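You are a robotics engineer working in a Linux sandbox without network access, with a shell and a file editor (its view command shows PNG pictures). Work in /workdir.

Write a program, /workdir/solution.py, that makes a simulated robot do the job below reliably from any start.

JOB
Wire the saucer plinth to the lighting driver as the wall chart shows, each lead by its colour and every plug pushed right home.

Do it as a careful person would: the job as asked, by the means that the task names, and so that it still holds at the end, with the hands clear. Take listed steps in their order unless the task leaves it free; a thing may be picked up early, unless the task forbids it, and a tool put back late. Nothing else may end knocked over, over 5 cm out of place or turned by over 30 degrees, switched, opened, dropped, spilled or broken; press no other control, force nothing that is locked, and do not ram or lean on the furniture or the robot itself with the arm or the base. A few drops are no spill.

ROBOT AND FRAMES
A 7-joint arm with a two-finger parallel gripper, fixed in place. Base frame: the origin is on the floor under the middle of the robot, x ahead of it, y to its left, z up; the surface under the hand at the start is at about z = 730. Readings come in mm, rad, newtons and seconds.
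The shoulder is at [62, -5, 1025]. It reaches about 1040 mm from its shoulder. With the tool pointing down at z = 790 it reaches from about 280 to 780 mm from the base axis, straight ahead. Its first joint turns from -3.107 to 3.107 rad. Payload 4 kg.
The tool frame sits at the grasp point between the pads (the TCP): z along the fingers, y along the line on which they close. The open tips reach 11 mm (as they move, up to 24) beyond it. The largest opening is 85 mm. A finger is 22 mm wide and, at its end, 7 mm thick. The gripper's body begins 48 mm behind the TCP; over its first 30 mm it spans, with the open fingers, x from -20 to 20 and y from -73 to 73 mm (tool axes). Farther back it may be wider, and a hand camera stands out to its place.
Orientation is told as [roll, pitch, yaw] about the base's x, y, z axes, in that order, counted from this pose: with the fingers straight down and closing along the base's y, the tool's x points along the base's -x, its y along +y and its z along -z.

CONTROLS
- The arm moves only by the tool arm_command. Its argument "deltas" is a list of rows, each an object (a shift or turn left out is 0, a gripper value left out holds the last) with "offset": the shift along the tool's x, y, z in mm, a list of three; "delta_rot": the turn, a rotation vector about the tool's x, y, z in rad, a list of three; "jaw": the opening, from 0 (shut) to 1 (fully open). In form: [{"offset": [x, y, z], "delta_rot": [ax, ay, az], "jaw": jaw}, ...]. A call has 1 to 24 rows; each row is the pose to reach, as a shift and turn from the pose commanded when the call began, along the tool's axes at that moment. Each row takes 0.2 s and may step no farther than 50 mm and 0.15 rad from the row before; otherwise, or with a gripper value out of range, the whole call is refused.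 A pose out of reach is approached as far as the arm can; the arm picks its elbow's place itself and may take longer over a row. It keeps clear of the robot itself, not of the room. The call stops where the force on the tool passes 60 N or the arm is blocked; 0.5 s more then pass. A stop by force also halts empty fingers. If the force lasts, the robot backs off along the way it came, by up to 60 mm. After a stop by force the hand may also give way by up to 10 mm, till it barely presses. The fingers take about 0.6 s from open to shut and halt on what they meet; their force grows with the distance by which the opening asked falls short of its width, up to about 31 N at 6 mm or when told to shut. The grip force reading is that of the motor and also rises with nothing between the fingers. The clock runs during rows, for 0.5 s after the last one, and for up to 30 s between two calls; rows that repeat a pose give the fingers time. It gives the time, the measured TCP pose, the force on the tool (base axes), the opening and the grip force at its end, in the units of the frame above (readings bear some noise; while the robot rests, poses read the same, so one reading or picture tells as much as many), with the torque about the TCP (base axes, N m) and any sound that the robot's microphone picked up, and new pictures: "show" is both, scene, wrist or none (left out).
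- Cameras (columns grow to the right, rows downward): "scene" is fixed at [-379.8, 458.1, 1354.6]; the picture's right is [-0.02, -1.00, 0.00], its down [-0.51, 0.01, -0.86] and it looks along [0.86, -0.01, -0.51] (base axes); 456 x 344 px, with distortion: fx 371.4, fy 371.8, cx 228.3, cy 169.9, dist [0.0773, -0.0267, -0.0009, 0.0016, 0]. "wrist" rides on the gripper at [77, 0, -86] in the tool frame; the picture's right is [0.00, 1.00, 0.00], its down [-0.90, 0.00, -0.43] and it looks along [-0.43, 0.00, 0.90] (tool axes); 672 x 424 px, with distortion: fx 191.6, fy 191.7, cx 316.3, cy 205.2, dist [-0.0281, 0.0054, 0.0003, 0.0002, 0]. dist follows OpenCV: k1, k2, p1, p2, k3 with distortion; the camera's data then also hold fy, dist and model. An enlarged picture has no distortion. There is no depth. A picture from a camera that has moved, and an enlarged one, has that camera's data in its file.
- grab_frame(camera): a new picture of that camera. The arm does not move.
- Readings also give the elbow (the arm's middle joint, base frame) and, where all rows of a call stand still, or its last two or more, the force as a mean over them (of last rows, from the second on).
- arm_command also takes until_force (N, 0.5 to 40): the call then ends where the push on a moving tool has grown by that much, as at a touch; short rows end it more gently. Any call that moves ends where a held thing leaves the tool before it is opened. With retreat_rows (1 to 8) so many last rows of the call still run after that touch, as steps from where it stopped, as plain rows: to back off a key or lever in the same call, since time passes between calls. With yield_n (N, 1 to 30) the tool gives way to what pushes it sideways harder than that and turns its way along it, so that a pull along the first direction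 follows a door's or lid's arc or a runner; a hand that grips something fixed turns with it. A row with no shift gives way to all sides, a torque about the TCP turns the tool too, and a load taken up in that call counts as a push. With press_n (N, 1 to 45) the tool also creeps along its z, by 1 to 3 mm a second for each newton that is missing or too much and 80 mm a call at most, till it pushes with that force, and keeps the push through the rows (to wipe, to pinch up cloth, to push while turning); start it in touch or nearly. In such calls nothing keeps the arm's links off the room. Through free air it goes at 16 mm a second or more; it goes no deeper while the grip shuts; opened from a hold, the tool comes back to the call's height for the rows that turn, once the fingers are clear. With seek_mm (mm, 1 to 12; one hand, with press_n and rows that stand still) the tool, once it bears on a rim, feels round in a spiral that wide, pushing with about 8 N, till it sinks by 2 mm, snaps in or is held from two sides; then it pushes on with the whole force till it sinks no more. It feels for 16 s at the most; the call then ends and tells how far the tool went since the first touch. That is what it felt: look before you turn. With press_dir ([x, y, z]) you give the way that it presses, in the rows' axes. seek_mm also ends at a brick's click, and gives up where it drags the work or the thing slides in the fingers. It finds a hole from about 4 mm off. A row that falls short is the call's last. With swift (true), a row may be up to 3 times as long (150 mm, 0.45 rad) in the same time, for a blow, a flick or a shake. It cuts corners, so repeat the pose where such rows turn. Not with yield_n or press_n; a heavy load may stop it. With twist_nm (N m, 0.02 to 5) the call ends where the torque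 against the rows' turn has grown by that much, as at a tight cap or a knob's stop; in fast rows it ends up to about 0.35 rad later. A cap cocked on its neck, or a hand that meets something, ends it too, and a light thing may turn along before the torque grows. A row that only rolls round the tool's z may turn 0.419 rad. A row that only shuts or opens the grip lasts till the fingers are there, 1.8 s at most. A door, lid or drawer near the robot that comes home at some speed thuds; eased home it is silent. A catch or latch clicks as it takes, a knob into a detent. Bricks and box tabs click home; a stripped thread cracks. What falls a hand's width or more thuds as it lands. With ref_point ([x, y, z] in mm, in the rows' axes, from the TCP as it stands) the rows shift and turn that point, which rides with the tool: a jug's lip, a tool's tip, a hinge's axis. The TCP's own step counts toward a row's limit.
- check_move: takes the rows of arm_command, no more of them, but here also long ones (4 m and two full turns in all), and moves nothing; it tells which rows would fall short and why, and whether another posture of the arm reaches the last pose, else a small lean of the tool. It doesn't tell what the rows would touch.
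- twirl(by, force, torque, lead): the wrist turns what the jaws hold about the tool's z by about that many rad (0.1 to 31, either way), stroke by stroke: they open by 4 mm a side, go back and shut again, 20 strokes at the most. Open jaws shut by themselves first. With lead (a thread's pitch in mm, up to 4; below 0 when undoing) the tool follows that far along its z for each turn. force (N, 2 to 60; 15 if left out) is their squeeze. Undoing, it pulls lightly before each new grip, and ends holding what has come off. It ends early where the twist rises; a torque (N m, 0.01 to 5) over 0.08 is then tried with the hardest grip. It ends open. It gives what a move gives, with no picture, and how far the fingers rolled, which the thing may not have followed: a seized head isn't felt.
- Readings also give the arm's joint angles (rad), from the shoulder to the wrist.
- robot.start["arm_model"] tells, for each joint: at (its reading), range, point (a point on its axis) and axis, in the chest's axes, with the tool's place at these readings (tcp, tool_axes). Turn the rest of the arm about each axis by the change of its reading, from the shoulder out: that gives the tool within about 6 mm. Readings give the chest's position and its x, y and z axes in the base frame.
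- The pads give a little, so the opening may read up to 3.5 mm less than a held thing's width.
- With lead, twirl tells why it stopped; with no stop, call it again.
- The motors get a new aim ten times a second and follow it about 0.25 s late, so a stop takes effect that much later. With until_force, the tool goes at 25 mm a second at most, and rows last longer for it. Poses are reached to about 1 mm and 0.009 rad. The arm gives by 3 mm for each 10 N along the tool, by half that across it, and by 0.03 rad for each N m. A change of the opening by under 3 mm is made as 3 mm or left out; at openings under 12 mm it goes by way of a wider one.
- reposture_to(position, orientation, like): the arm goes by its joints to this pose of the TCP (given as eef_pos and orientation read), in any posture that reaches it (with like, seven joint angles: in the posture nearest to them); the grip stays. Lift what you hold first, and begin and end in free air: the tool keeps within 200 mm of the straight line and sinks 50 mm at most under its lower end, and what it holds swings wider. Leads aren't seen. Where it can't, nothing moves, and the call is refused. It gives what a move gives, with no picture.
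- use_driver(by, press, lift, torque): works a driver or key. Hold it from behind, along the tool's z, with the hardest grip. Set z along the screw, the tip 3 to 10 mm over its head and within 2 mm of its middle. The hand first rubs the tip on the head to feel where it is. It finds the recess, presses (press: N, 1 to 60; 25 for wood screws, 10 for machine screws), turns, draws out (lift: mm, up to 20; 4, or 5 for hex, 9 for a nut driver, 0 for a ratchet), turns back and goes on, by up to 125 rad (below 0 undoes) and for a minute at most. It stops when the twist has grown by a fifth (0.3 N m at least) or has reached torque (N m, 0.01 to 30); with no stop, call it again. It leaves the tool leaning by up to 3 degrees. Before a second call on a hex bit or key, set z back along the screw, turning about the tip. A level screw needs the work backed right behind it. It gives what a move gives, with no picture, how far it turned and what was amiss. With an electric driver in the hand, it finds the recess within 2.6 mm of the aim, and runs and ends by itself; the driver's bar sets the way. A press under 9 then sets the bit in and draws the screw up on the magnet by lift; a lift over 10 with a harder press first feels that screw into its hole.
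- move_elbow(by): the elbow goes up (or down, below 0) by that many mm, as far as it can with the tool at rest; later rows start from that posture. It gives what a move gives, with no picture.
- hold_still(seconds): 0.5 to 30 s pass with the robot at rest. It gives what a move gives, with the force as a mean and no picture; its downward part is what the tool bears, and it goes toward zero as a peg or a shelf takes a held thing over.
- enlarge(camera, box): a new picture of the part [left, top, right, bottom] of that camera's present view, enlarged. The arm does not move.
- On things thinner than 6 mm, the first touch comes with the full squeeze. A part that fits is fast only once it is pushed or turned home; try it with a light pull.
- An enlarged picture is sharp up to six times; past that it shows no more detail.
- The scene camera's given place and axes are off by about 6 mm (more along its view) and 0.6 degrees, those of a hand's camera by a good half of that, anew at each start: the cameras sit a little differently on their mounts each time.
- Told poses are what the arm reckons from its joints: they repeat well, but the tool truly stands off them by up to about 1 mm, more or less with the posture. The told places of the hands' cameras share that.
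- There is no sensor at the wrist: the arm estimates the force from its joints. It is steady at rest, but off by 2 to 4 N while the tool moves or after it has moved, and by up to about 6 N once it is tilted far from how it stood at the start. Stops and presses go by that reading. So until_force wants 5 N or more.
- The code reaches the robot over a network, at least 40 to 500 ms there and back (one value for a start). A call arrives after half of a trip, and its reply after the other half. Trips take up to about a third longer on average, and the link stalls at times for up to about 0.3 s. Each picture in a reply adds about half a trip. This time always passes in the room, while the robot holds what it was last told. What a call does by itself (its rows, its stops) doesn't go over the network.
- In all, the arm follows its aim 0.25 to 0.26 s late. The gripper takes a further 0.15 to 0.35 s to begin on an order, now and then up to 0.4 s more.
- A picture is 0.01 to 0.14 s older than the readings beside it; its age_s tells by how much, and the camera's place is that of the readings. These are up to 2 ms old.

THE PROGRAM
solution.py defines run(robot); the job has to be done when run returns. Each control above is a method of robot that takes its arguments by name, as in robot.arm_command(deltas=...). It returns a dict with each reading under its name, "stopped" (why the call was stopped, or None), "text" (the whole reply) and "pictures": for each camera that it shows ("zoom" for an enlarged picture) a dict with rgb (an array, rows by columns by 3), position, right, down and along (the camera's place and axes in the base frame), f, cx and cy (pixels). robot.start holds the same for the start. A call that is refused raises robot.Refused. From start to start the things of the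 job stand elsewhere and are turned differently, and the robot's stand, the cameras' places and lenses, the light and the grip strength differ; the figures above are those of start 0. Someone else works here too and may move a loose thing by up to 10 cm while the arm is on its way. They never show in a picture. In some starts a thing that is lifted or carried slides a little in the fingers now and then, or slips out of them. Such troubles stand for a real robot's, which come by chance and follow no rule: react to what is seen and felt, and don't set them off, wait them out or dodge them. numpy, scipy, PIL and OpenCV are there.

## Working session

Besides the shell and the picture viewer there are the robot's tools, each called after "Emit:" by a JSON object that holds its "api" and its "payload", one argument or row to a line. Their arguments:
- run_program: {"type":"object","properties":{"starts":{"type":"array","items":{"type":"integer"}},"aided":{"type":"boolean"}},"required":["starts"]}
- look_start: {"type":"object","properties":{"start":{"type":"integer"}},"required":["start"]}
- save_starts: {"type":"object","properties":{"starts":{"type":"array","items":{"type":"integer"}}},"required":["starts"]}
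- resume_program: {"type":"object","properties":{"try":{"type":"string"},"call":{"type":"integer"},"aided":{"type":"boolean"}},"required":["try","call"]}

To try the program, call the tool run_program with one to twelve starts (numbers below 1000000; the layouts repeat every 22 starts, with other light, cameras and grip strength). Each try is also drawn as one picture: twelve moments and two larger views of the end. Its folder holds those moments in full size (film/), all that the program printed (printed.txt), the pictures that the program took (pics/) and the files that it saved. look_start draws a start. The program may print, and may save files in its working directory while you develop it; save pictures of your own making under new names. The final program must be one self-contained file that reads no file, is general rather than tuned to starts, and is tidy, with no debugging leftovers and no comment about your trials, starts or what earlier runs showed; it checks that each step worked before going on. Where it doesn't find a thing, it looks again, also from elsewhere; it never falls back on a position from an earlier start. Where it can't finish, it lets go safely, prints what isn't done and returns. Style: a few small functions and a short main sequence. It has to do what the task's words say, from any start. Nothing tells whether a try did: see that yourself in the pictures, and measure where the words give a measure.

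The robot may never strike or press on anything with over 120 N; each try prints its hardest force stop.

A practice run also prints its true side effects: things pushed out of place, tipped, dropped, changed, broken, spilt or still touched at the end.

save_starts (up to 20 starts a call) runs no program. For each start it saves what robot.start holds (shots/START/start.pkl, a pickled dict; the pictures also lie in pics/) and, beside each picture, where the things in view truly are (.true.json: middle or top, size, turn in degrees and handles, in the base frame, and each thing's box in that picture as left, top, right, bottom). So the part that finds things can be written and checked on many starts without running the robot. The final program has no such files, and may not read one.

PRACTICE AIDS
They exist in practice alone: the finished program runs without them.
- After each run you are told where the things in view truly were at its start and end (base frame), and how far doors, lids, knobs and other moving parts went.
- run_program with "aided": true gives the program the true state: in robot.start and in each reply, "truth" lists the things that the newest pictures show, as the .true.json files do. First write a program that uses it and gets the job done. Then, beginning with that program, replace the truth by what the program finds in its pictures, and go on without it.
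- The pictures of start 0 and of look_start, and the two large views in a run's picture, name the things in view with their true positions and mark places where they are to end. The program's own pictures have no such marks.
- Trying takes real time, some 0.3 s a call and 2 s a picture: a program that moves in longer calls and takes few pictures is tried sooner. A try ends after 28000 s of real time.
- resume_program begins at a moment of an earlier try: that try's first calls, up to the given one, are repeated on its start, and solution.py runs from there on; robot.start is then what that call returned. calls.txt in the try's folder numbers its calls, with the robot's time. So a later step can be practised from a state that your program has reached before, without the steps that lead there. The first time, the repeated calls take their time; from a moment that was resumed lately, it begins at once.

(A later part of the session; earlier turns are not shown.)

```bash
cd /workdir; cat parts/core.py
```

```text
"""Wires the saucer plinth to the lighting driver, lead by lead, as the wall chart shows."""
from collections import namedtuple
from itertools import combinations

import cv2
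import numpy as np
from scipy.ndimage import map_coordinates
from scipy.optimize import least_squares
from scipy.spatial.transform import Rotation

# The wall chart: the lead in each socket of the driver, 1 to 5, and where it goes on the plinth.
CHART = [("red", "RIM"), ("blue", "DRIVE"), ("yellow", "DOME"), ("green", "BEACON"), ("white", "DECK")]
PLINTH_SOCKETS = ["DOME", "RIM", "DECK", "DRIVE", "BEACON"]

BENCH, BENCH_HALF = 730.0, 325.0            # the bench's height and half its bare width (lengths in mm)
BOX_HALF, SOCKET_Z, PITCH = 100.0, BENCH + 27, 38.0
SAUCER_Z, SAUCER_BACK = BENCH + 120, 107.0
HALF, BODY, PIN, TIP = 6.5, 13.5, 19.0, 23.0    # from a plug's middle to its side, shoulder, pin and ends
REST_Z = BENCH + HALF
OPEN, ROOM = 21.0, 18.5                     # the gap with which the fingers go round a plug, and the room that takes
NEAREST = 350.0                             # a plug nearer than this to the robot's axis is out of reach
LEAN = np.radians(12)                       # the fingers lean forward by this much, for reach
TAUT = 7.0                                  # newtons that tell of a caught cord, too few to pull a plug out
UP = np.array([0.0, 0.0, 1.0])
TOOL_DOWN = np.diag([-1.0, 1.0, -1.0])

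Spot = namedtuple("Spot", "at heading")    # a place, and the way a plug points there


class Stuck(Exception):
    """The job cannot go on."""


# ---------------------------------------------------------------- geometry

def ahead(heading):
    return np.array([np.cos(heading), np.sin(heading), 0.0])


def left(heading):
    return ahead(heading + np.pi / 2)


def behind(spot, distance):
    return Spot(spot.at - distance * ahead(spot.heading), spot.heading)


def wrap(angle):
    return (angle + np.pi) % (2 * np.pi) - np.pi


def level(point, z):
    return np.array([point[0], point[1], z])


def facing(heading, lean=LEAN):
    """Tool axes with the fingers down, leaning forward, and the camera behind them."""
    return Rotation.from_euler("xyz", [0, -lean, heading]).as_matrix() @ TOOL_DOWN


def grid(origin, first, second, extent, step):
    """Points of a plane: rows run along `first`, columns along `second`."""
    a = np.arange(extent[0], extent[1] + step / 2, step)
    b = np.arange(extent[2], extent[3] + step / 2, step)
    return origin + a[:, None, None] * first + b[None, :, None] * second


def disc(inner, outer):
    y, x = np.mgrid[-outer:outer + 1, -outer:outer + 1]
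    mask = (np.hypot(x, y) >= inner) & (np.hypot(x, y) <= outer)
    return (mask / mask.sum()).astype(np.float32)


class View:
    """A picture and its camera; `mount` corrects the camera's told place and axes."""

    def __init__(self, picture, mount=np.zeros(6)):
        self.picture, self.rgb = picture, picture.get("rgb")
        told = np.array([picture["right"], picture["down"], picture["along"]]).T
        self.eye = picture["position"] + told @ mount[:3]
        self.axes = told @ Rotation.from_rotvec(mount[3:]).as_matrix()
        self.centre = np.array([picture["cx"], picture["cy"]])

    def pixel(self, points):
        q = (points - self.eye) @ self.axes
        xy = q[..., :2] / np.maximum(q[..., 2:], 1)
        k1, k2 = self.picture.get("dist", (0, 0))[:2]
        r2 = np.minimum((xy ** 2).sum(-1, keepdims=True), 5)
        return self.centre + self.picture["f"] * xy * (1 + k1 * r2 + k2 * r2 ** 2)

    def colours(self, points):
        uv = self.pixel(points).astype(np.float32)
        return cv2.remap(self.rgb, uv[..., 0], uv[..., 1], cv2.INTER_LINEAR).astype(np.float32)

    def slide(self, points, z):
        """Moves points along their lines of sight to the height z."""
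        ray = points - self.eye
        return self.eye + ray * (z - self.eye[2]) / ray[..., 2:]


# ---------------------------------------------------------------- the arm

class Hand:
    """Moves the tool to poses in the base frame and takes pictures with its camera."""

    def __init__(self, robot):
        self.robot, self.mount = robot, np.zeros(6)
        self.note(robot.start)
        self.aim, self.aim_axes = self.at, self.axes
        self.lens = robot.start["pictures"]["wrist"]
        camera = View(self.lens)
        self.eye = self.axes.T @ (camera.eye - self.at)
        self.eye_axes = self.axes.T @ camera.axes

    def note(self, reply):
        self.reply, self.at = reply, np.array(reply["eef_pos"], float)
        self.axes = Rotation.from_euler("xyz", reply["orientation"]).as_matrix() @ TOOL_DOWN

    def move(self, to=None, axes=None, gap=None, step=48, rest=0, **options):
        """Goes in a straight line; tells whether it got about there without a stop."""
        to = self.aim if to is None else to
        axes = self.aim_axes if axes is None else axes
        shift = self.aim_axes.T @ (to - self.aim)
        turn = Rotation.from_matrix(self.aim_axes.T @ axes).as_rotvec()
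        count = int(np.clip(max(np.linalg.norm(shift) / step, np.linalg.norm(turn) / 0.135) + 1, 1, 24 - rest))
        parts = [k / count for k in range(1, count + 1)] + [1.0] * rest
        jaw = {} if gap is None else {"jaw": gap / 85}
        rows = [dict(offset=list(shift * k), delta_rot=list(turn * k), **jaw) for k in parts]
        self.note(self.robot.arm_command(deltas=rows, **options))
        tilt = Rotation.from_matrix(axes.T @ self.axes).magnitude()
        self.aim = to if np.linalg.norm(to - self.at) < 1.3 else self.at
        self.aim_axes = axes if tilt < 0.01 else self.axes
        return not self.reply["stopped"] and np.linalg.norm(to - self.at) < 12

    def tow(self, to, axes=None):
        """Moves with a lead in the fingers; tells whether it got there without a cord growing taut."""
        return self.move(to, axes, step=14, until_force=TAUT) and np.linalg.norm(self.reply["force"]) < 1.5 * TAUT

    def look(self, points):
        """An enlarged picture of the hand camera that takes in these points."""
        axes = self.axes @ self.eye_axes
        plain = dict(self.lens, position=self.at + self.axes @ self.eye, right=axes[:, 0], down=axes[:, 1], along=axes[:, 2])
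        size = np.array(self.lens["rgb"].shape[1::-1])
        uv = np.clip(View(plain, self.mount).pixel(np.reshape(points, (-1, 3))), 0, size)
        span = size * np.clip((np.ptp(uv, axis=0) / size).max(), 1 / 6, 0.8)
        corner = np.clip((uv.min(0) + uv.max(0) - span) / 2, 0, size - span)
        box = [int(v) for v in np.r_[corner, corner + span]]
        return View(self.robot.enlarge(camera="wrist", box=box)["pictures"]["zoom"], self.mount)

    def flip_wrist(self, heading):
        """Takes the posture in which the last joint has room to turn either way."""
        for reach, height in ((420, 310), (470, 310), (470, 370), (520, 310), (400, 370)):
            place = level(reach * ahead(heading), BENCH + height)
            self.move(place, gap=85)
            for side in (-1, 1):
                like = [heading + 0.45 * side, 0.45, 0.8 * side, 1.55, 2.8 * side, -1.3, 0.4 * side]
                try:
                    self.note(self.robot.reposture_to(position=list(place), orientation=[0, 0, heading], like=like))
                except self.robot.Refused:
                    continue
                self.aim, self.aim_axes = place, facing(heading, 0)
                if abs(self.reply["joint angles"][6]) < 1.5:
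                    return
        raise Stuck("the wrist cannot take its working posture")


# ---------------------------------------------------------------- the sockets

def find_saucer(view):
    """The place of an orange dome amid a pale disc, or None."""
    points = grid(UP * SAUCER_Z, ahead(0), left(0), (-300, 1000, -1000, 1000), 3)
    rgb = view.colours(points)
    r, g, b = cv2.split(rgb)
    orange = (b < 0.5 * r) & (g < 0.75 * r) & (g > 0.3 * r) & (r > 90)
    pale = (rgb.min(2) > 0.75 * rgb.max(2)) & (g > 90)
    score = cv2.filter2D(np.float32(orange), -1, disc(0, 6)) * cv2.filter2D(np.float32(pale), -1, disc(10, 16))
    return points.reshape(-1, 3)[score.argmax()] if score.max() > 0.6 else None


def search_saucer(hand):
    """Looks for the saucer in the scene picture, else with both cameras from other poses."""
    saucer = find_saucer(View(hand.robot.start["pictures"]["scene"]))
    for heading in (0.4, 1.0, -0.2, -0.8):
        if saucer is None:
            hand.move(level(470 * ahead(heading), BENCH + 330), facing(heading))
        for camera in ("wrist", "scene"):
            if saucer is None:
                saucer = find_saucer(View(hand.robot.grab_frame(camera=camera)["pictures"][camera]))
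    if saucer is None:
        raise Stuck("the saucer plinth was not found")
    return saucer


def find_rings(view, near):
    """Points on the lines of sight to the socket rings on an upright face about `near`."""
    points = grid(near.at, UP, left(near.heading), (-70, 70, -170, 170), 0.5)
    grey = cv2.GaussianBlur(view.colours(points).mean(2), (0, 0), 1)
    ring = cv2.GaussianBlur(np.pad(disc(7, 15), 5), (0, 0), 1.2)
    score = np.pad(cv2.matchTemplate(grey, ring * 1e4, cv2.TM_CCOEFF_NORMED), 20)
    rings = []
    for i, j in np.argwhere((score > 0.6) & (score == cv2.dilate(score, np.ones((21, 21))))):
        weight = np.maximum(score[i - 2:i + 3, j - 2:j + 3] - 0.85 * score[i, j], 0)
        rings.append(np.tensordot(weight, points[i - 2:i + 3, j - 2:j + 3]) / weight.sum())
    return view.slide(np.reshape(rings, (-1, 3)), SOCKET_Z)


def sockets_of(box):
    return box.at + np.outer(np.arange(2, -3, -1) * PITCH, left(box.heading))


def find_box(view, near):
    """The middle of a row of five rings, or None."""
    rings = find_rings(view, near)
    for a, b in combinations(rings, 2):
        across = (a - b) * np.sign((a - b) @ left(near.heading))
        box = Spot((a + b) / 2, np.arctan2(-across[0], across[1]))
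        misses = np.linalg.norm(sockets_of(box)[:, None] - rings, axis=2).min(1)
        if misses.max() < 5 and np.linalg.norm(box.at - near.at) < 110:
            return box
    return None


def view_face(hand, box, turn, back, height, reach):
    heading = box.heading + turn
    hand.move(box.at - back * ahead(heading) + height * UP, facing(heading))
    return hand.look(grid(box.at, UP, left(box.heading), (-20, 20, -reach, reach), 20))


def search_box(hand, guesses, name):
    for guess in guesses:
        for back, height in ((130, 150), (90, 170)):
            box = find_box(view_face(hand, guess, 0, back, height, 170), guess)
            if box:
                return box
    raise Stuck(f"the {name} was not found")


def calibrate(hand, boxes):
    """Looks at both rows of sockets from several sides; fits them and the camera's mount."""
    sights = []
    for index, box in enumerate(boxes):
        for turn, back, height in ((0.55, 90, 75), (0, 45, 95), (-0.55, 90, 75)):
            view = view_face(hand, box, turn, back, height, 100)
            for ring in find_rings(view, box):
                misses = np.linalg.norm(sockets_of(box) - ring, axis=1)
                if misses.min() < 12:
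                    sights.append((index, misses.argmin(), view.picture, view.pixel(ring)))
    if len(sights) < 16:
        raise Stuck("too few sockets were seen")

    def unpack(x):
        return x[:6], [Spot(level(v, SOCKET_Z), v[2]) for v in x[6:].reshape(-1, 3)]

    def errors(x):
        mount, fitted = unpack(x)
        rows = [sockets_of(box) for box in fitted]
        off = [(View(picture, mount).pixel(rows[i][k]) - uv) * 700 / picture["f"] for i, k, picture, uv in sights]
        return np.r_[np.ravel(off), mount[:3] / 3, mount[3:] / 0.006]

    start = np.r_[np.zeros(6), np.ravel([[*box.at[:2], box.heading] for box in boxes])]
    fit = least_squares(errors, start, loss="soft_l1", f_scale=2, x_scale="jac")
    hand.mount, boxes = unpack(fit.x)
    log('CAL', len(sights), hand.mount[:3].round(2), np.degrees(hand.mount[3:]).round(2), 'rms', fit.fun[:-6].std().round(2), [(b.at.round(1), np.degrees(b.heading).round(1)) for b in boxes])  #DBG
    return boxes


def survey(hand):
    """Finds the plinth by its saucer and the driver beside it; returns (driver, plinth)."""
    saucer = search_saucer(hand)
    heading = np.arctan2(saucer[1], saucer[0])
    hand.flip_wrist(heading)
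    turns = [heading, heading + 0.4, heading - 0.4]
    plinth = search_box(hand, [Spot(level(saucer, SOCKET_Z) - SAUCER_BACK * ahead(h), h) for h in turns], "plinth")
    sides = [260, 340, -260, -340]
    driver = search_box(hand, [Spot(plinth.at + s * left(plinth.heading), plinth.heading) for s in sides], "driver")
    return calibrate(hand, [driver, plinth])
```

```bash
cd /workdir; cat parts/work.py
```

```text
# ---------------------------------------------------------------- looking at the bench

class Site:
    """The two boxes, the middle of their front, and each lead's two seats (driver, plinth)."""

    def __init__(self, driver, plinth):
        def seat(box, index):
            return behind(Spot(sockets_of(box)[index], box.heading), BODY)

        self.boxes = driver, plinth
        self.front = Spot(level((driver.at + plinth.at) / 2, REST_Z), driver.heading)
        self.seats = {colour: [seat(driver, number), seat(plinth, PLINTH_SOCKETS.index(name))]
                      for number, (colour, name) in enumerate(CHART)}

    def place(self, back, across):
        return behind(self.front, back).at + across * left(self.front.heading)

    def back(self, points):
        return (self.front.at - points) @ ahead(self.front.heading)

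    def across(self, points):
        return (points - self.front.at) @ left(self.front.heading)

    def near_boxes(self, top, front, side):
        return np.any([(along > -front) & (abs(across) < BOX_HALF + side) for along, across in map(top.about, self.boxes)], axis=0)

    def is_open(self, points, leeway=0):
        """Whether places are clear of the boxes and the bench's edges, and not too near the robot."""
        in_reach = np.hypot(points[..., 0], points[..., 1]) > NEAREST + 20 - leeway
        return in_reach & (self.back(points) > 75) & (self.back(points) < 230 + leeway) & (abs(self.across(points)) < 280)


def look_down(hand, site, centre, depth, width, height, back):
    """A top view that reaches so far about `centre`, taken from a little way back."""
    middle, extent = Spot(centre, site.front.heading), (-depth, depth, -width, width)
    axes = facing(middle.heading, 0)
    hand.move(level(behind(middle, back).at, BENCH + height) - axes @ hand.eye, axes)
    view = hand.look(grid(centre, ahead(middle.heading), left(middle.heading), extent, 10))
    return TopView(view, middle, extent, 0.5 if depth < 80 else 1)


def find_loose(hand, site, empty, side=1):
    """Looks the bench over, closer if need be, for a loose plug for each of the empty seats."""
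    wide = [(135, 140 * side, 185, 215, 370), (135, -140 * side, 185, 215, 370)]
    close = [(back, across * side, 125, 140, 300) for back in (50, 240) for across in (250, 85, -85, -250)]
    found = {colour: [] for colour in empty}
    for index, (back, across, depth, width, height) in enumerate(wide + close):
        top = look_down(hand, site, site.place(back, across), depth, width, height, 40)
        where = (abs(site.across(top.points)) < BENCH_HALF) & ~site.near_boxes(top, 5, 0)
        where &= np.pad(np.ones(np.subtract(where.shape, 40), bool), 20)
        for colour, plugs in found.items():
            seated = [top.distance(top.view.slide(seat.at, REST_Z)) < 16 for seat in site.seats[colour]]
            seen = find_plugs(top, colour, where & ~np.any([s for end, s in enumerate(seated) if end not in empty[colour]], axis=0))
            seen = sorted(plugs + seen, key=lambda entry: -entry[1])
            plugs[:] = [(p, fit) for k, (p, fit) in enumerate(seen) if all(np.linalg.norm(p.at - q.at) > 10 for q, _ in seen[:k])]
        log("FOUND", index, {c: [(p.at[:2].round(), round(f, 2)) for p, f in v] for c, v in found.items()})
        enough = 0.68 if index else 0.8
        if all(sum(fit > enough for _, fit in found[colour]) >= len(ends) for colour, ends in empty.items()):
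            break
    return {colour: [plug for plug, fit in found[colour][:len(ends)] if fit > 0.5] for colour, ends in empty.items()}


def room_map(top, site, plug, colour, track):
    """For each place, how far it is from anything but bare wood and this stretch of one lead."""
    own, along, across = np.uint8(top.paint[colour] > 0.6), *top.about(plug)
    others = (top.others(colour) > 0.6) & (np.hypot(along - PIN, across) > 7)
    own[(abs(along) < TIP + 4) & (abs(across) < HALF + 3)] = 0
    for row, column in np.int32(top.cells(np.array([spot.at for spot in track]))):
        cv2.circle(own, (column, row), int(6 / top.step), 0, -1)
    things = cv2.morphologyEx(own | others, cv2.MORPH_OPEN, np.ones((2, 2))) | site.near_boxes(top, 8, 20)
    return cv2.distanceTransform(1 - things, cv2.DIST_L2, 5).clip(0, 500) * top.step


def look_close(hand, site, plug, colour):
    """Where a plug lies exactly (None if it is gone), and whether the hand can take it there."""
    top = look_down(hand, site, plug.at, 55, 55, 270, 25)
    plug, fit = (find_plugs(top, colour, top.distance(plug.at) < 16) or [(None, 0)])[0]
    if fit < 0.45:
        return None, False
    room = room_map(top, site, plug, colour, follow(top, behind(plug, TIP), colour, 12))
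    log("CLOSE", colour, plug, round(fit, 2), top.sample(room, behind(plug, 3).at).round(1))
    in_reach = np.hypot(*plug.at[:2]) > NEAREST and site.back(behind(plug, 100).at) > -20
    return plug, fit > 0.7 and top.sample(room, behind(plug, 3).at) > ROOM and in_reach


def find_doubtful(hand, site, limit):
    """The (colour, end) of each plug that is not seen in its seat, or stands out by over `limit`."""
    doubtful = []
    hand.robot.tag = "check"; gaps = []  #DBG
    for end, box in enumerate(site.boxes):
        top = look_down(hand, site, behind(box, 30).at, 45, 105, 280, 50)
        for colour, seats in site.seats.items():
            plug, fit = fit_plug(top, colour, seats[end].at)
            off = seats[end].at - plug.at
            there = fit > 0.6 and np.linalg.norm(off) < 5 and abs(wrap(plug.heading - box.heading)) < 0.3
            gaps.append(f"{colour[0]}{off @ ahead(box.heading):.1f}" + ("" if there else "!"))  #DBG
            if not there or off @ ahead(box.heading) > limit:
                doubtful.append((colour, end))
    log("GAPS", *gaps)
    return doubtful


# ---------------------------------------------------------------- handling plugs

def hold(plug, back=0.0, up=0.0):
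    """The tool's pose that holds a plug by its sides, or would after going forward and down."""
    axes = facing(plug.heading)
    return behind(plug, 3 + back).at - 17 * axes[:, 2] + (3 + up) * UP, axes


def holds_plug(hand):
    return abs(hand.reply["gripper_width"] - 2 * HALF) < 1.5


def let_go(hand):
    """Opens the fingers and rises; where a cord hangs on them, dips and works them to shed it."""
    hand.move(gap=OPEN + 2, rest=2)
    start, rise = hand.aim, -hand.aim_axes[:, 2]
    for gap in (0, 45, OPEN):
        hand.move(start + 125 * rise, step=14, until_force=TAUT)
        if not hand.reply["stopped"]:
            return
        log("HOOKED", hand.at, hand.reply["force"])
        start = start + 15 * ahead(np.arctan2(start[1], start[0]))
        hand.move(start + 30 * rise, step=14, until_force=2 * TAUT)
        hand.move(gap=gap, rest=2)
    hand.move(start + 160 * rise, step=14, until_force=4 * TAUT)


def pinch(hand, at, axes, gap):
    """Comes down with this gap and shuts the fingers, unless they land on something."""
    hand.move(at + 65 * UP, axes, gap=gap)
    hand.move(at + 22 * UP, axes, step=22)
    hand.move(at, axes, step=8, until_force=12)
    if np.linalg.norm(hand.at - at) > 4:
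        log("LANDED", hand.at - at)
        return False
    hand.move(gap=0, rest=2)
    return True


def grip(hand, plug):
    return pinch(hand, *hold(plug), OPEN) and holds_plug(hand)


def press(hand, seat):
    """Pushes the held plug in, harder once its pin is in the hole; tells whether it snapped home."""
    hand.robot.tag = "push"; hand.look(grid(seat.at, ahead(seat.heading), left(seat.heading), (-50, 30, -30, 30), 10))  #DBG
    for force in (22, 38):
        hand.move(*hold(seat, back=-35), step=4, until_force=force)
        short = (hold(seat)[0] - hand.at) @ ahead(seat.heading)
        log("PUSH", force, round(short, 1), hand.reply.get("heard"))
        if "snap" in str(hand.reply.get("heard")):
            return True
        if not -4 < short < 7:
            break
    return False


def plug_in(hand, plug, seat):
    """Carries the gripped plug to its seat and pushes it home, or else takes it back; tells which."""
    way_back = [hold(plug, up=2)]
    for pose in (hold(plug, 15, 12), hold(plug, 20, 62), hold(seat, 35, 42), hold(seat, 15)):
        if not (hand.tow(*pose) and holds_plug(hand)):
            break
        way_back.insert(0, pose)
    else:
        if press(hand, seat):
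            return True
    log("FAILED", len(way_back), hand.reply["gripper_width"], hand.reply["force"])
    if hand.reply["gripper_width"] > 1:
        for pose in way_back:
            hand.move(*pose, step=14, until_force=12 if pose is way_back[-1] else 40)
    return False


# ---------------------------------------------------------------- freeing a plug

def best_grip(top, site, room, tracks, tried, run=1):
    """Merit, number and spot of the first new place on a track with room to grip and to go `run` steps on."""
    room = room * ~site.near_boxes(top, 45, 0) * (top.distance(0 * UP) > NEAREST - 55)
    places = []
    for track in tracks:
        rooms = top.sample(room, np.array([spot.at for spot in track]))
        for number, spot in enumerate(track):
            again = sum(np.linalg.norm(spot.at - at) < 15 for at in tried)
            blocked = max(10 - rooms[number:number + run].min(), 0)
            places.append((3 * min(rooms[number], 19) - 0.5 * number - blocked - 8 * again, number, spot))
    return max(places, key=lambda place: place[0])


def best_shift(top, site, plug, spot, liking):
    """The shift that brings a plug, gripped at `spot`, to the best liked open place."""
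    allowed = site.is_open(top.points) & site.is_open(top.points + spot.at - plug.at, leeway=70)
    return top.best(liking + 0.04 * top.distance(site.place(80, 0)) + 99 * allowed) - plug.at


def plan_draw(top, site, plug, colour, tried):
    """Merit, grip and shifts that draw a plug out backward by its cord, to a place with room."""
    track = follow(top, behind(plug, TIP), colour, 30)
    room = room_map(top, site, plug, colour, track)
    merit, number, spot = best_grip(top, site, room, [track[2:] or [behind(plug, TIP + 10)]], tried, 11)
    forward, stiff = ahead(spot.heading), number < 6
    out = -min(55 + 5 * number, 100) * forward
    shift = best_shift(top, site, plug, spot, stiff * np.minimum(room, 32) - 0.15 * top.distance(plug.at + out))
    lead_in = [0.8 * out + 10 * UP, shift + 15 * forward + 35 * UP] if stiff else [shift + 10 * UP]
    return merit, spot, lead_in + [shift + 3 * UP]


def plan_nose(top, site, plug, colour, tried):
    """Merit, grip and shifts that lift a plug by its front end to a place with room."""
    room = room_map(top, site, plug, colour, follow(top, behind(plug, TIP), colour, 30))
    merit, _, spot = best_grip(top, site, room, [[behind(plug, -forth) for forth in (8, 12, 16)]], tried)
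    shift = best_shift(top, site, plug, spot, np.minimum(room, 32) - 0.25 * top.distance(behind(plug, -15).at))
    return merit - 1.2, spot, [25 * UP, shift + 25 * UP, shift + UP]


def plan_aside(top, site, plug, colour, tried):
    """Merit, grip and shifts that swing another cord off a plug, about that cord's nearer seat."""
    other, near = nearest_cord(top, plug, colour)
    tracks = [follow(top, Spot(near.at, near.heading + turn), other, 20) for turn in (0, np.pi)]
    merit, _, spot = best_grip(top, site, room_map(top, site, plug, other, sum(tracks, [])), tracks, tried)
    away = (near.at - plug.at) / 5 + ahead(plug.heading) + (site.front.at - plug.at) / 300
    arm = min((spot.at - level(behind(seat, TIP).at, REST_Z) for seat in site.seats[other]), key=np.linalg.norm)
    swung = arm + np.copysign(50, away @ left(near.heading)) * left(near.heading)
    shift = swung * min(0.92 * np.linalg.norm(arm) / np.linalg.norm(swung), 1) - arm
    shift -= max(55 - site.back(spot.at + shift), 0) * ahead(site.front.heading)
    in_the_way = np.linalg.norm(near.at - plug.at) < ROOM + 8
    return merit * in_the_way - 3, spot, [15 * UP, shift + 20 * UP, shift + 3 * UP]


def free_plug(hand, site, plug, colour, tried):
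    """Moves a hemmed-in plug, or the cord that lies on it; gives way if a cord grows taut."""
    hand.robot.tag = "clear"  #DBG
    top = look_down(hand, site, behind(plug, 30).at, 140, 140, 330, 10)
    plans = [plan(top, site, plug, colour, tried) for plan in (plan_draw, plan_nose, plan_aside)]
    _, spot, shifts = max(plans, key=lambda plan: plan[0])
    log("CLEAR", ["own", "nose", "aside"][[p[1] is spot for p in plans].index(True)], *[round(p[0]) for p in plans], "@", round(np.linalg.norm(spot.at - plug.at)), "by", round(np.linalg.norm(shifts[-1])))
    hand.robot.log[-1]["plan"] = dict(plug=tuple(plug), colour=colour, grip=tuple(spot), shift=shifts[-1])  #DBG
    tried.append(spot.at)
    at, heading = level(spot.at, BENCH + 25), site.front.heading + wrap(2 * (spot.heading - site.front.heading)) / 2
    gap = OPEN if np.linalg.norm(spot.at - plug.at) < TIP else 16
    if pinch(hand, at, facing(heading, 0), gap) and not all(hand.tow(at + shift) for shift in shifts):
        log("TAUT")
        hand.move(level((at + hand.at) / 2, at[2] + 3), step=8, until_force=2 * TAUT)
    log("CORD", hand.reply["gripper_width"])
    let_go(hand)


# ---------------------------------------------------------------- the job

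def first_move(plugs, seats, ends):
    """Which plug goes to which end next: one that need not cross its twin, which would twist the cord."""
    if len(plugs) == 1:
        return plugs[0], min(ends, key=lambda end: np.linalg.norm(seats[end].at - plugs[0].at))
    plugs = sorted(plugs, key=lambda plug: -plug.at @ sum(left(p.heading) for p in plugs))

    def merit(end):
        twin = plugs[1 - end]
        outward = (seats[end].at - twin.at) @ left(twin.heading) * (1, -1)[end]
        return min(outward, 60) - 0.05 * np.linalg.norm(seats[end].at - plugs[end].at)

    end = max(ends, key=merit)
    return plugs[end], end


def wire_lead(hand, site, colour, ends, side):
    """Frees the loose plugs of one colour and puts them into their seats at these ends."""
    failed, tried = False, []
    for _ in range(12):
        hand.robot.tag = "over"  #DBG
        plugs = find_loose(hand, site, {colour: ends}, np.sign(side) or 1)[colour] if ends else []
        if not plugs:
            return
        first, end = first_move(plugs, site.seats[colour], ends)
        side = site.across(first.at)
        hand.robot.tag = "near"  #DBG
        for plug in [other for other in plugs if np.linalg.norm(other.at - first.at) > 33 and not tried] + [first]:
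            plug, free = look_close(hand, site, plug, colour)
            if plug and not free:
                break
        if free and not failed:
            failed = not (grip(hand, plug) and plug_in(hand, plug, site.seats[colour][end]))
            log("FAILED" if failed else "OK", hand.reply["gripper_width"])
            let_go(hand)
            ends = [other for other in ends if failed or other != end]
        elif plug:
            free_plug(hand, site, plug, colour, tried)
            failed = False


def wire_all(hand, site, empty):
    """Wires short leads that lie in the middle first: the cords of the others will cross there."""
    hand.robot.tag = "over"  #DBG
    loose = find_loose(hand, site, empty)
    lies = {colour: np.mean([site.across(plug.at) for plug in plugs] or 0) for colour, plugs in loose.items()}
    span = {colour: np.linalg.norm(a.at - b.at) for colour, (a, b) in site.seats.items()}
    for colour in sorted(empty, key=lambda c: abs(lies[c]) + 0.3 * span[c]):
        wire_lead(hand, site, colour, empty[colour], lies[colour])


def press_again(hand, site, doubtful):
    """Feels for a plug in each of these seats and pushes it home; returns the empty ends by colour."""
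    empty = {}
    for colour, end in doubtful:
        log("REPRESS", colour, end)
        if grip(hand, site.seats[colour][end]):
            press(hand, site.seats[colour][end])
        else:
            empty.setdefault(colour, []).append(end)
        let_go(hand)
    return empty


def wire_and_check(hand):
    """Does the job; returns the (colour, end) of each plug that could not be seen home."""
    site = Site(*survey(hand))
    hand.boxes = site.boxes  #DBG
    empty = {colour: [0, 1] for colour in site.seats}
    for _ in range(4):
        if empty:
            wire_all(hand, site, empty)
        doubtful = find_doubtful(hand, site, 0.8 if empty else 1.5)
        if not doubtful:
            break
        empty = press_again(hand, site, doubtful)
    hand.robot.tag = "end"; look_down(hand, site, site.place(135, 0), 185, 300, 370, 40)  #DBG
    return doubtful


def run(robot):
    hand = Hand(robot)
    try:
        doubtful = wire_and_check(hand)
    except (Stuck, robot.Refused) as reason:
        print(f"The wiring is not finished: {reason}")
        if hand.reply["gripper_width"] < 2 * HALF + 2:
            hand.move(level(hand.aim, BENCH + 29), step=8, until_force=TAUT)
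            let_go(hand)
        return
    for colour, end in doubtful:
        print(f"Not done: the {colour} plug is not seen home in the {('driver', 'plinth')[end]}.")
    if not doubtful:
        print("All five leads are wired and every plug is home.")
```

```bash
cd /workdir; cat parts/plugs.py; cat parts/devlog.py; cat brief.sh lines.sh
```

```text
# ---------------------------------------------------------------- seeing plugs and cords

def ramp(value, zero, one):
    return np.clip((value - zero) / (one - zero), 0, 1)


def brush(radius):
    return np.uint8(disc(0, int(radius)) > 0)


def against_wood(rgb, step):
    """Log ratios green/red and blue/green and log brightness, less those of the wood nearby."""
    r, g, b = cv2.split(np.log(cv2.GaussianBlur(rgb, (0, 0), 0.7) + 4))
    tones, usual = np.dstack([g - r, b - g, g]), np.float32([-0.26, -0.45, 5.1])
    wood = (abs(tones - usual) < (0.24, 0.27, 0.9)).all(2)
    tones -= np.median(tones[wood], axis=0) if wood.mean() > 0.03 else usual
    wood = np.float32((abs(tones) < (0.22, 0.17, 0.8)).all(2))
    nearby, weight = [cv2.GaussianBlur(v, (0, 0), 18 / step) for v in (tones * wood[..., None], wood)]
    return cv2.split(tones - nearby / (weight[..., None] + 0.02))


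def paints(rgb, step):
    """For each lead's colour, how much each pixel has it, from 0 to 1."""
    x, y, bright = against_wood(rgb, step)
    lit = ramp(rgb.max(2), 25, 40)
    red = lit * ramp(x, -0.22, -0.42)
    blue = lit * ramp(y, 0.42, 0.6) * ramp(x, 0.05, 0.2) * ramp(y - x, 0.05, 0.2)
    green = lit * ramp(x, 0.25, 0.5) * ramp(y, 0.3, 0.15)
    yellow = lit * ramp(y - 0.6 * x, -0.12, -0.26) * ramp(x, -0.15, -0.05) * ramp(x, 0.42, 0.3)
    glare = cv2.morphologyEx(yellow, cv2.MORPH_CLOSE, brush(HALF / step)) * ramp(bright, -0.02, 0.05) * ramp(y, 0.15, 0.08)
    white = ramp(y, 0.12, 0.24) * ramp(y, 0.6, 0.47) * ramp(x, 0.4, 0.3) * ramp(x, -0.05, 0.03) * ramp(y + bright, 0.05, 0.25)
    not_blue, not_green = [1 - cv2.dilate(paint, brush(2 / step)) for paint in (blue, green)]   # their edges mix with the wood
    return dict(red=red, blue=blue, green=green, yellow=np.maximum(yellow, glare) * not_green, white=white * not_blue)


def plug_parts():
    """Corner points of a plug's body, sleeve and start of cord; x points along the pin."""
    signs = np.array(np.meshgrid(*[(-1, 1)] * 3)).reshape(3, -1).T
    body = np.vstack([signs * (np.array([BODY, HALF, HALF]) - 1.2 + 1.2 * bulge) for bulge in np.eye(3)])
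    turn = np.linspace(0, 2 * np.pi, 12, endpoint=False)
    rims = [np.c_[np.full(12, x), r * np.cos(turn), r * np.sin(turn)] for x, r in ((-BODY, 4.3), (-TIP, 2.8), (-33, 1.5))]
    return body, np.vstack(rims[:2]), np.vstack(rims[1:])


class TopView:
    """A picture laid out on the level plane through `origin`, and the colours in it."""
    PARTS = plug_parts()

    def __init__(self, view, origin, extent, step):
        self.view, self.step, self.z = view, step, origin.at[2]
        self.frame = np.array([ahead(origin.heading), left(origin.heading)])
        self.points = grid(origin.at, *self.frame, extent, step)
        self.rgb = view.colours(self.points)  #DBG
        self.paint = paints(view.colours(self.points), step)

    def about(self, spot):
        """How far each place lies ahead of a spot, and to its left."""
        return (self.points - spot.at) @ ahead(spot.heading), (self.points - spot.at) @ left(spot.heading)

    def distance(self, point):
        return np.hypot(*self.about(Spot(point, 0)))

    def cells(self, points):
        """The rows and columns under which points in space show."""
        return (self.view.slide(points, self.z) - self.points[0, 0]) @ self.frame.T / self.step

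    def sample(self, values, points):
        cells = self.cells(points)
        return map_coordinates(values, cells.reshape(-1, 2).T, order=0).reshape(cells.shape[:-1])

    def best(self, values):
        return self.points.reshape(-1, 3)[values.argmax()]

    def others(self, colour):
        return np.max([paint for name, paint in self.paint.items() if name != colour], axis=0)

    def cover(self, values, plug, grow=1.0):
        """The sum of the values within a plug's outline, and the area of that outline."""
        axes = np.array([ahead(plug.heading), left(plug.heading), UP])
        outlines = [self.cells(plug.at + grow * part @ axes)[:, ::-1] for part in self.PARTS]
        corner = np.floor(np.vstack(outlines).min(0)) - 1
        size = np.int32(np.vstack(outlines).max(0) + 3 - corner)
        mask = np.zeros(4 * size[::-1], np.uint8)
        for outline in outlines:
            cv2.fillConvexPoly(mask, cv2.convexHull(np.int32(((outline - corner) * 4 + 1.5) * 16)), 255, shift=4)
        mask = cv2.resize(mask, size, interpolation=cv2.INTER_AREA) / 255
        return (mask * cv2.warpAffine(values, np.c_[np.eye(2), -corner], size)).sum(), mask.sum()


def climb(score, start, steps, rounds=4):
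    """Pattern search for the best score."""
    best, top = np.array(start, float), score(start)
    for shrink in 0.5 ** np.arange(rounds):
        for _ in range(12):
            tries = [best + sign * shrink * move for move in np.diag(steps) for sign in (-1, 1)]
            scores = [score(x) for x in tries]
            if max(scores) <= top:
                break
            best, top = tries[np.argmax(scores)], max(scores)
    return best


def follow(top, start, colour, steps):
    """Follows a cord backward from a spot, in steps of 5 mm, also a short way under others."""
    track, seen, hidden = [start], top.paint[colour] + 0.5 * top.others(colour), 0
    turns = np.linspace(-0.7, 0.7, 29)
    while len(track) < steps and hidden < 5:
        at, heading = track[-1]
        rays = np.array([at - np.outer(np.arange(3, 16), ahead(heading + turn)) for turn in turns])
        weight = top.sample(seen, rays).mean(1) - 0.2 * abs(turns)
        if weight.max() < 0.25:
            break
        hidden = hidden + 1 if top.sample(top.paint[colour], rays[weight.argmax(), :5]).mean() < 0.4 else 0
        heading += np.average(turns, weights=np.maximum(weight - 0.85 * weight.max(), 0))
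        track.append(Spot(at - 5 * ahead(heading), heading))
    return track


def nearest_cord(top, plug, colour):
    """The colour of the other lead that comes nearest to a plug, and a spot on it there."""
    pin = top.distance(behind(plug, -PIN).at) < 7
    merits = {name: cv2.blur(paint * ~pin, (3, 3)) - top.distance(plug.at) / 80
              for name, paint in top.paint.items() if name != colour}
    other = max(merits, key=lambda name: merits[name].max())
    at, line = top.best(merits[other]), np.arange(-14, 15)
    heading = max(np.arange(0, np.pi, 0.08), key=lambda h: top.sample(top.paint[other], at + np.outer(line, ahead(h))).sum())
    return other, Spot(at, heading)


def fit_plug(top, colour, near):
    """Fits a plug's outline to the patch of its colour at `near`; also tells how well, up to 1."""
    own, other = top.paint[colour], top.others(colour)
    evidence = own - np.clip(1 - own - other, 0, 1)

    def spot(x):
        return Spot(level(x, top.z), wrap(x[2]))

    def score(x):
        return top.cover(evidence, spot(x))[0]

    heading = max(np.arange(0, 2 * np.pi, 0.2), key=lambda h: score([*near[:2], h]))
    plug = spot(max((climb(score, [*near[:2], h], [2, 2, 0.12]) for h in (heading, heading + np.pi)), key=score))
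    (inside, area), (around, wider) = top.cover(own, plug), top.cover(own, plug, 1.6)
    hidden = min(top.cover(other, plug)[0], inside, area - inside)
    corded = len(follow(top, behind(plug, TIP), colour, 4)) / 4
    return plug, corded * ((inside + 0.6 * hidden) / area - 0.5 * (around - inside) / (wider - area))


def find_plugs(top, colour, where):
    """What may be plugs of one colour in a part of a top view, as (plug, how well it fits)."""
    own, radius = top.paint[colour], int(HALF / top.step)
    near, wide, far = [cv2.filter2D(own, -1, disc(0, k * radius), borderType=cv2.BORDER_CONSTANT) for k in (1, 2, 5)]
    density, found = (near + wide) * (far < 0.35) * where, []
    for _ in range(5):
        if density.max() < 0.75:
            break
        peak = top.best(density)
        plug, fit = fit_plug(top, colour, peak)
        along, across = top.about(plug)
        density[(abs(along + 5) < TIP + 5) & (abs(across) < HALF + 2) | (top.distance(peak) < 8)] = 0
        if top.sample(where, plug.at) and all(np.linalg.norm(plug.at - p.at) > 9 for p, _ in found):
            found.append((plug, fit))
    return sorted(found, key=lambda entry: -entry[1])


import pickle as _pk
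_out = []
def log(*a):
    _out.append(' '.join(str(x) for x in a))
class _Spy:
    def __init__(s, robot):
        s._r = robot; s.start = robot.start; s.Refused = robot.Refused; s.log = []; s.tag = ''; s.n = 0
    def __getattr__(s, name):
        f = getattr(s._r, name)
        def call(**kw):
            r = f(**kw); s.n += 1
            for cam, p in r.get('pictures', {}).items():
                s.log.append(dict(cam=cam, n=s.n, tag=s.tag, pic={k: v for k, v in p.items() if k != 'rgb'}, truth=r.get('truth'), hand=getattr(s,'state',lambda:None)()))
                log('  pic', s.n, cam, s.tag, 'index', len(s.log) - 1)
            if 'eef_pos' in r and name not in ('enlarge', 'grab_frame'):
                extra = {k: v for k, v in r.items() if k not in ('time_s','eef_pos','orientation','force','ft_torque','gripper_width','grasp_force','joint angles','elbow','text','pictures','truth','chest position','chest axes','mean force') and not k.startswith('joints allow') and v is not None}
                log('  .', s.n, r['time_s'], r['eef_pos'], r['orientation'], 'F', r['force'], 'w', r['gripper_width'], r['grasp_force'], 'q', r['joint angles'][3:], {k:str(v)[:70] for k,v in extra.items()} or '', 'OUT OF REACH' if 'out of reach' in r['text'] else '')
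            s.last = r
            return r
        return call
_run = run
_Hand_init = Hand.__init__
def _init(self, robot):
    _Hand_init(self, robot)
    robot.state = lambda: dict(at=self.at, axes=self.axes, mount=self.mount, boxes=[tuple(b) for b in getattr(self,'boxes',[])])
Hand.__init__ = _init
def run(robot):
    np.set_printoptions(precision=2, suppress=True, linewidth=200, legacy='1.25')
    spy = _Spy(robot)
    try:
        _run(spy)
    finally:
        _pk.dump(spy.log, open('log.pkl', 'wb'))
        open('dbg.txt', 'w').write('\n'.join(_out) + '\n')
for d in "$@"; do echo "== $d $(grep '^  \.' $d/dbg.txt | tail -1 | cut -d' ' -f4,5)"; grep -v '^  ' $d/dbg.txt | sed 's/^FOUND \([2-9]\).*/S\1/' | grep -v '^FOUND\|^CAL' | sed 's/Spot(at=array(\[ *\([-0-9]*\)[.0-9 ]*, *\([-0-9]*\)[.0-9 ]*, *736.5 *\]), heading=\(-\?[0-9]*\.[0-9]\{0,1\}\)[0-9e-]*)/h\3/; s/^CLOSE \(.\)[a-z]*/\1/; s/PUSH 22/P/; s/PUSH 38/PP/; s/ snap$//; s/ None$/?/; s/^OK.*/;/; s/^CORD /w/' | tr '\n' '|' | sed 's/|;|/; /g; s/|GAPS/\nGAPS/g; s/; GAPS/\nGAPS/g'; echo; done
# lines.sh run from to
awk -v a=$2 -v b=$3 '/^  (\.|pic) /{n=$2} n>=a&&n<=b' runs/$1/dbg.txt | sed "s/, 'stops so far[^}]*//; s/'stopped in row [0-9]*': '[^']*'//; s/ q \[[^]]*\]//" | grep -v '^FOUND' | cut -c1-${4:-170}
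```

```bash
cd /workdir; grep -E '^  \. ' runs/014_start117/dbg.txt | sed -E 's/ F \[[^]]*\]//; s/\{.*\}//' | awk '$2>=60 && $2<=122' | cut -c1-170
```

```text
  . 61 114.0 [465.9, 354.6, 1013.0] [0.0, 0.0, 0.01] w 22.8 0.1 q [1.154, -2.712, -1.456, -1.005]  
  . 63 116.9 [537.9, 141.2, 913.9] [0.0, 0.0, 0.01] w 22.8 0.1 q [1.508, -2.667, -1.131, -0.665]  
  . 65 117.9 [525.2, 103.1, 913.7] [0.0, -0.002, 0.009] w 22.8 0.0 q [1.588, -2.676, -1.093, -0.609]  
  . 67 120.0 [512.0, 98.3, 973.7] [-0.002, 0.0, 0.009] w 22.8 0.1 q [1.534, -2.742, -1.227, -0.559]  
  . 69 121.7 [436.7, 97.0, 819.4] [-0.002, -0.002, 0.082] w 15.6 0.1 q [2.0, -2.541, -0.705, -0.747]  
  . 70 122.8 [437.3, 96.9, 776.6] [-0.002, 0.002, 0.08] w 15.6 0.0 q [2.028, -2.454, -0.597, -0.82]  
  . 71 124.3 [438.3, 96.8, 754.6] [-0.002, 0.0, 0.08] w 15.6 0.1 q [2.037, -2.407, -0.538, -0.862]  
  . 72 125.9 [438.0, 96.9, 754.2] [-0.002, 0.0, 0.082] w 1.6 43.2 q [2.037, -2.405, -0.536, -0.862]  
  . 73 128.4 [389.2, 92.9, 765.0] [-0.002, 0.0, 0.082] w 1.6 43.0 q [2.19, -2.382, -0.452, -0.939]  
  . 74 130.0 [392.4, 94.3, 789.4] [-0.002, 0.0, 0.082] w 1.6 42.2 q [2.162, -2.456, -0.539, -0.874]  
  . 75 132.0 [377.7, 94.3, 757.4] [-0.002, 0.0, 0.082] w 1.6 42.7 q [2.229, -2.349, -0.401, -0.99]  
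  . 76 133.6 [377.6, 94.2, 757.5] [-0.002, 0.0, 0.082] w 23.6 0.1 q [2.229, -2.349, -0.401, -0.99]  
  . 77 139.2 [377.5, 94.3, 882.9] [-0.002, 0.0, 0.08] w 23.6 0.1 q [2.1, -2.705, -0.796, -0.67]  
  . 78 140.7 [468.6, 74.6, 1013.3] [0.0, 0.002, 0.007] w 23.6 0.1 q [1.602, -2.819, -1.278, -0.489]  
  . 80 143.0 [468.0, 92.5, 913.1] [-0.003, 0.002, 0.009] w 23.6 0.0 q [1.785, -2.7, -1.007, -0.637]  
  . 82 144.5 [410.4, 91.6, 820.5] [0.003, -0.208, 0.209] w 20.4 0.0 q [2.29, -2.192, -0.358, -0.991]  
  . 83 145.6 [410.4, 91.6, 777.0] [0.0, -0.208, 0.211] w 20.4 0.1 q [2.334, -1.881, -0.15, -1.302]  
  . 84 147.1 [410.5, 91.3, 755.9] [-0.004, -0.207, 0.211] w 20.4 0.0 q [2.356, -1.78, 0.147, -1.424]  
  . 85 149.8 [410.5, 91.3, 756.1] [-0.004, -0.209, 0.209] w 12.8 43.1 q [2.358, -1.794, 0.15, -1.415]  
  . 86 151.2 [395.0, 89.1, 767.1] [-0.004, -0.207, 0.211] w 12.8 43.0 q [2.4, -1.773, 0.131, -1.431]  
  . 87 153.8 [391.3, 87.4, 818.8] [-0.004, -0.207, 0.211] w 12.8 42.8 q [2.382, -0.986, 0.321, -2.19]  
  . 88 159.6 [510.2, 48.4, 818.5] [0.0, -0.204, 0.012] w 12.8 42.7 q [2.039, -0.901, 0.579, -2.403]  
  . 89 162.8 [531.6, 49.5, 777.9] [0.0, -0.206, 0.014] w 12.8 43.2 q [1.991, -1.011, 0.52, -2.323]  
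  . 91 165.0 [540.8, 48.9, 776.8] [-0.004, -0.196, 0.012] w 12.8 42.7 q [1.95, -0.984, 0.559, -2.358]  
  . 92 167.3 [547.7, 49.3, 774.4] [0.003, -0.169, 0.004] w 12.8 42.6 q [1.901, -0.955, 0.616, -2.403]  
  . 93 168.7 [547.7, 49.3, 774.5] [0.003, -0.169, 0.002] w 22.8 0.1 q [1.901, -0.955, 0.616, -2.403]  
  . 94 174.4 [526.8, 49.0, 898.1] [0.003, -0.169, 0.004] w 22.8 0.1 q [1.862, -0.67, 0.859, -2.625]  
  . 95 175.6 [467.4, 74.8, 1014.2] [-0.002, -0.007, 0.009] w 22.8 0.1 q [1.662, -0.396, 1.307, -2.89]  
  . 97 177.3 [539.1, 140.4, 912.9] [-0.002, 0.0, 0.009] w 22.8 0.1 q [1.548, -0.621, 1.208, -2.896]  
  . 99 178.9 [481.2, 139.5, 821.6] [0.002, -0.215, 0.089] w 22.8 0.0 q [2.075, -1.063, 0.686, -2.402]  
  . 100 179.9 [481.1, 138.8, 778.8] [0.0, -0.211, 0.087] w 22.8 0.1 q [2.098, -1.215, 0.604, -2.279]  
  . 101 181.3 [481.4, 139.2, 756.9] [0.0, -0.21, 0.087] w 22.8 0.0 q [2.103, -1.306, 0.565, -2.204]  
  . 102 183.1 [481.5, 139.2, 756.7] [0.0, -0.211, 0.087] w 12.8 42.6 q [2.105, -1.309, 0.565, -2.203]  
  . 103 184.5 [466.3, 138.6, 768.8] [0.0, -0.211, 0.087] w 12.8 42.5 q [2.149, -1.286, 0.555, -2.213]  
  . 104 187.2 [460.8, 137.8, 819.2] [0.0, -0.211, 0.087] w 12.8 42.9 q [2.136, -1.066, 0.641, -2.391]  
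  . 105 197.7 [510.1, 381.8, 819.3] [0.004, -0.213, 0.016] w 12.8 42.9 q [1.503, -1.311, 1.337, -3.053]  
  . 106 200.2 [529.4, 381.6, 777.3] [0.006, -0.213, 0.014] w 12.8 43.3 q [1.47, -1.361, 1.278, -3.046]  
  . 108 202.6 [545.8, 381.1, 776.4] [0.002, -0.197, 0.005] w 12.8 43.0 q [1.401, -1.456, 1.408, -3.06]  
  . 109 204.0 [546.1, 382.5, 777.2] [0.0, -0.213, 0.012] w 22.8 0.0 q [1.412, -1.459, 1.395, -3.053]  
  . 110 209.6 [520.4, 381.7, 899.7] [0.0, -0.213, 0.012] w 22.8 0.0 q [1.384, -1.429, 1.689, -3.06]  
  . 111 210.8 [464.8, 353.9, 1014.1] [0.0, 0.0, 0.014] w 22.8 0.0 q [1.203, -1.299, 2.054, -3.061]  
  . 113 214.0 [469.4, 74.9, 1013.6] [0.0, 0.004, 0.014] w 22.8 0.1 q [1.648, -0.867, 1.716, -2.389]  
  . 115 217.0 [515.2, 325.0, 915.2] [0.0, 0.004, 0.014] w 22.8 0.0 q [1.304, -1.222, 1.751, -2.993]  
  . 117 219.0 [509.2, 330.8, 973.2] [0.0, 0.004, 0.014] w 22.8 0.0 q [1.203, -1.173, 1.841, -3.051]  
  . 119 220.8 [439.2, 331.1, 818.6] [-0.002, -0.002, -0.168] w 15.6 0.1 q [1.644, -1.344, 1.648, -3.065]  
  . 120 221.7 [439.1, 328.9, 776.8] [-0.002, 0.0, -0.166] w 15.6 0.2 q [1.676, -1.41, 1.6, -3.044]  
  . 121 223.2 [438.6, 329.6, 755.2] [-0.002, 0.0, -0.166] w 15.6 0.1 q [1.682, -1.442, 1.569, -3.042]  
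  . 122 224.8 [438.5, 329.5, 755.1] [-0.002, 0.0, -0.166] w 6.0 39.7 q [1.682, -1.442, 1.569, -3.042]  
```

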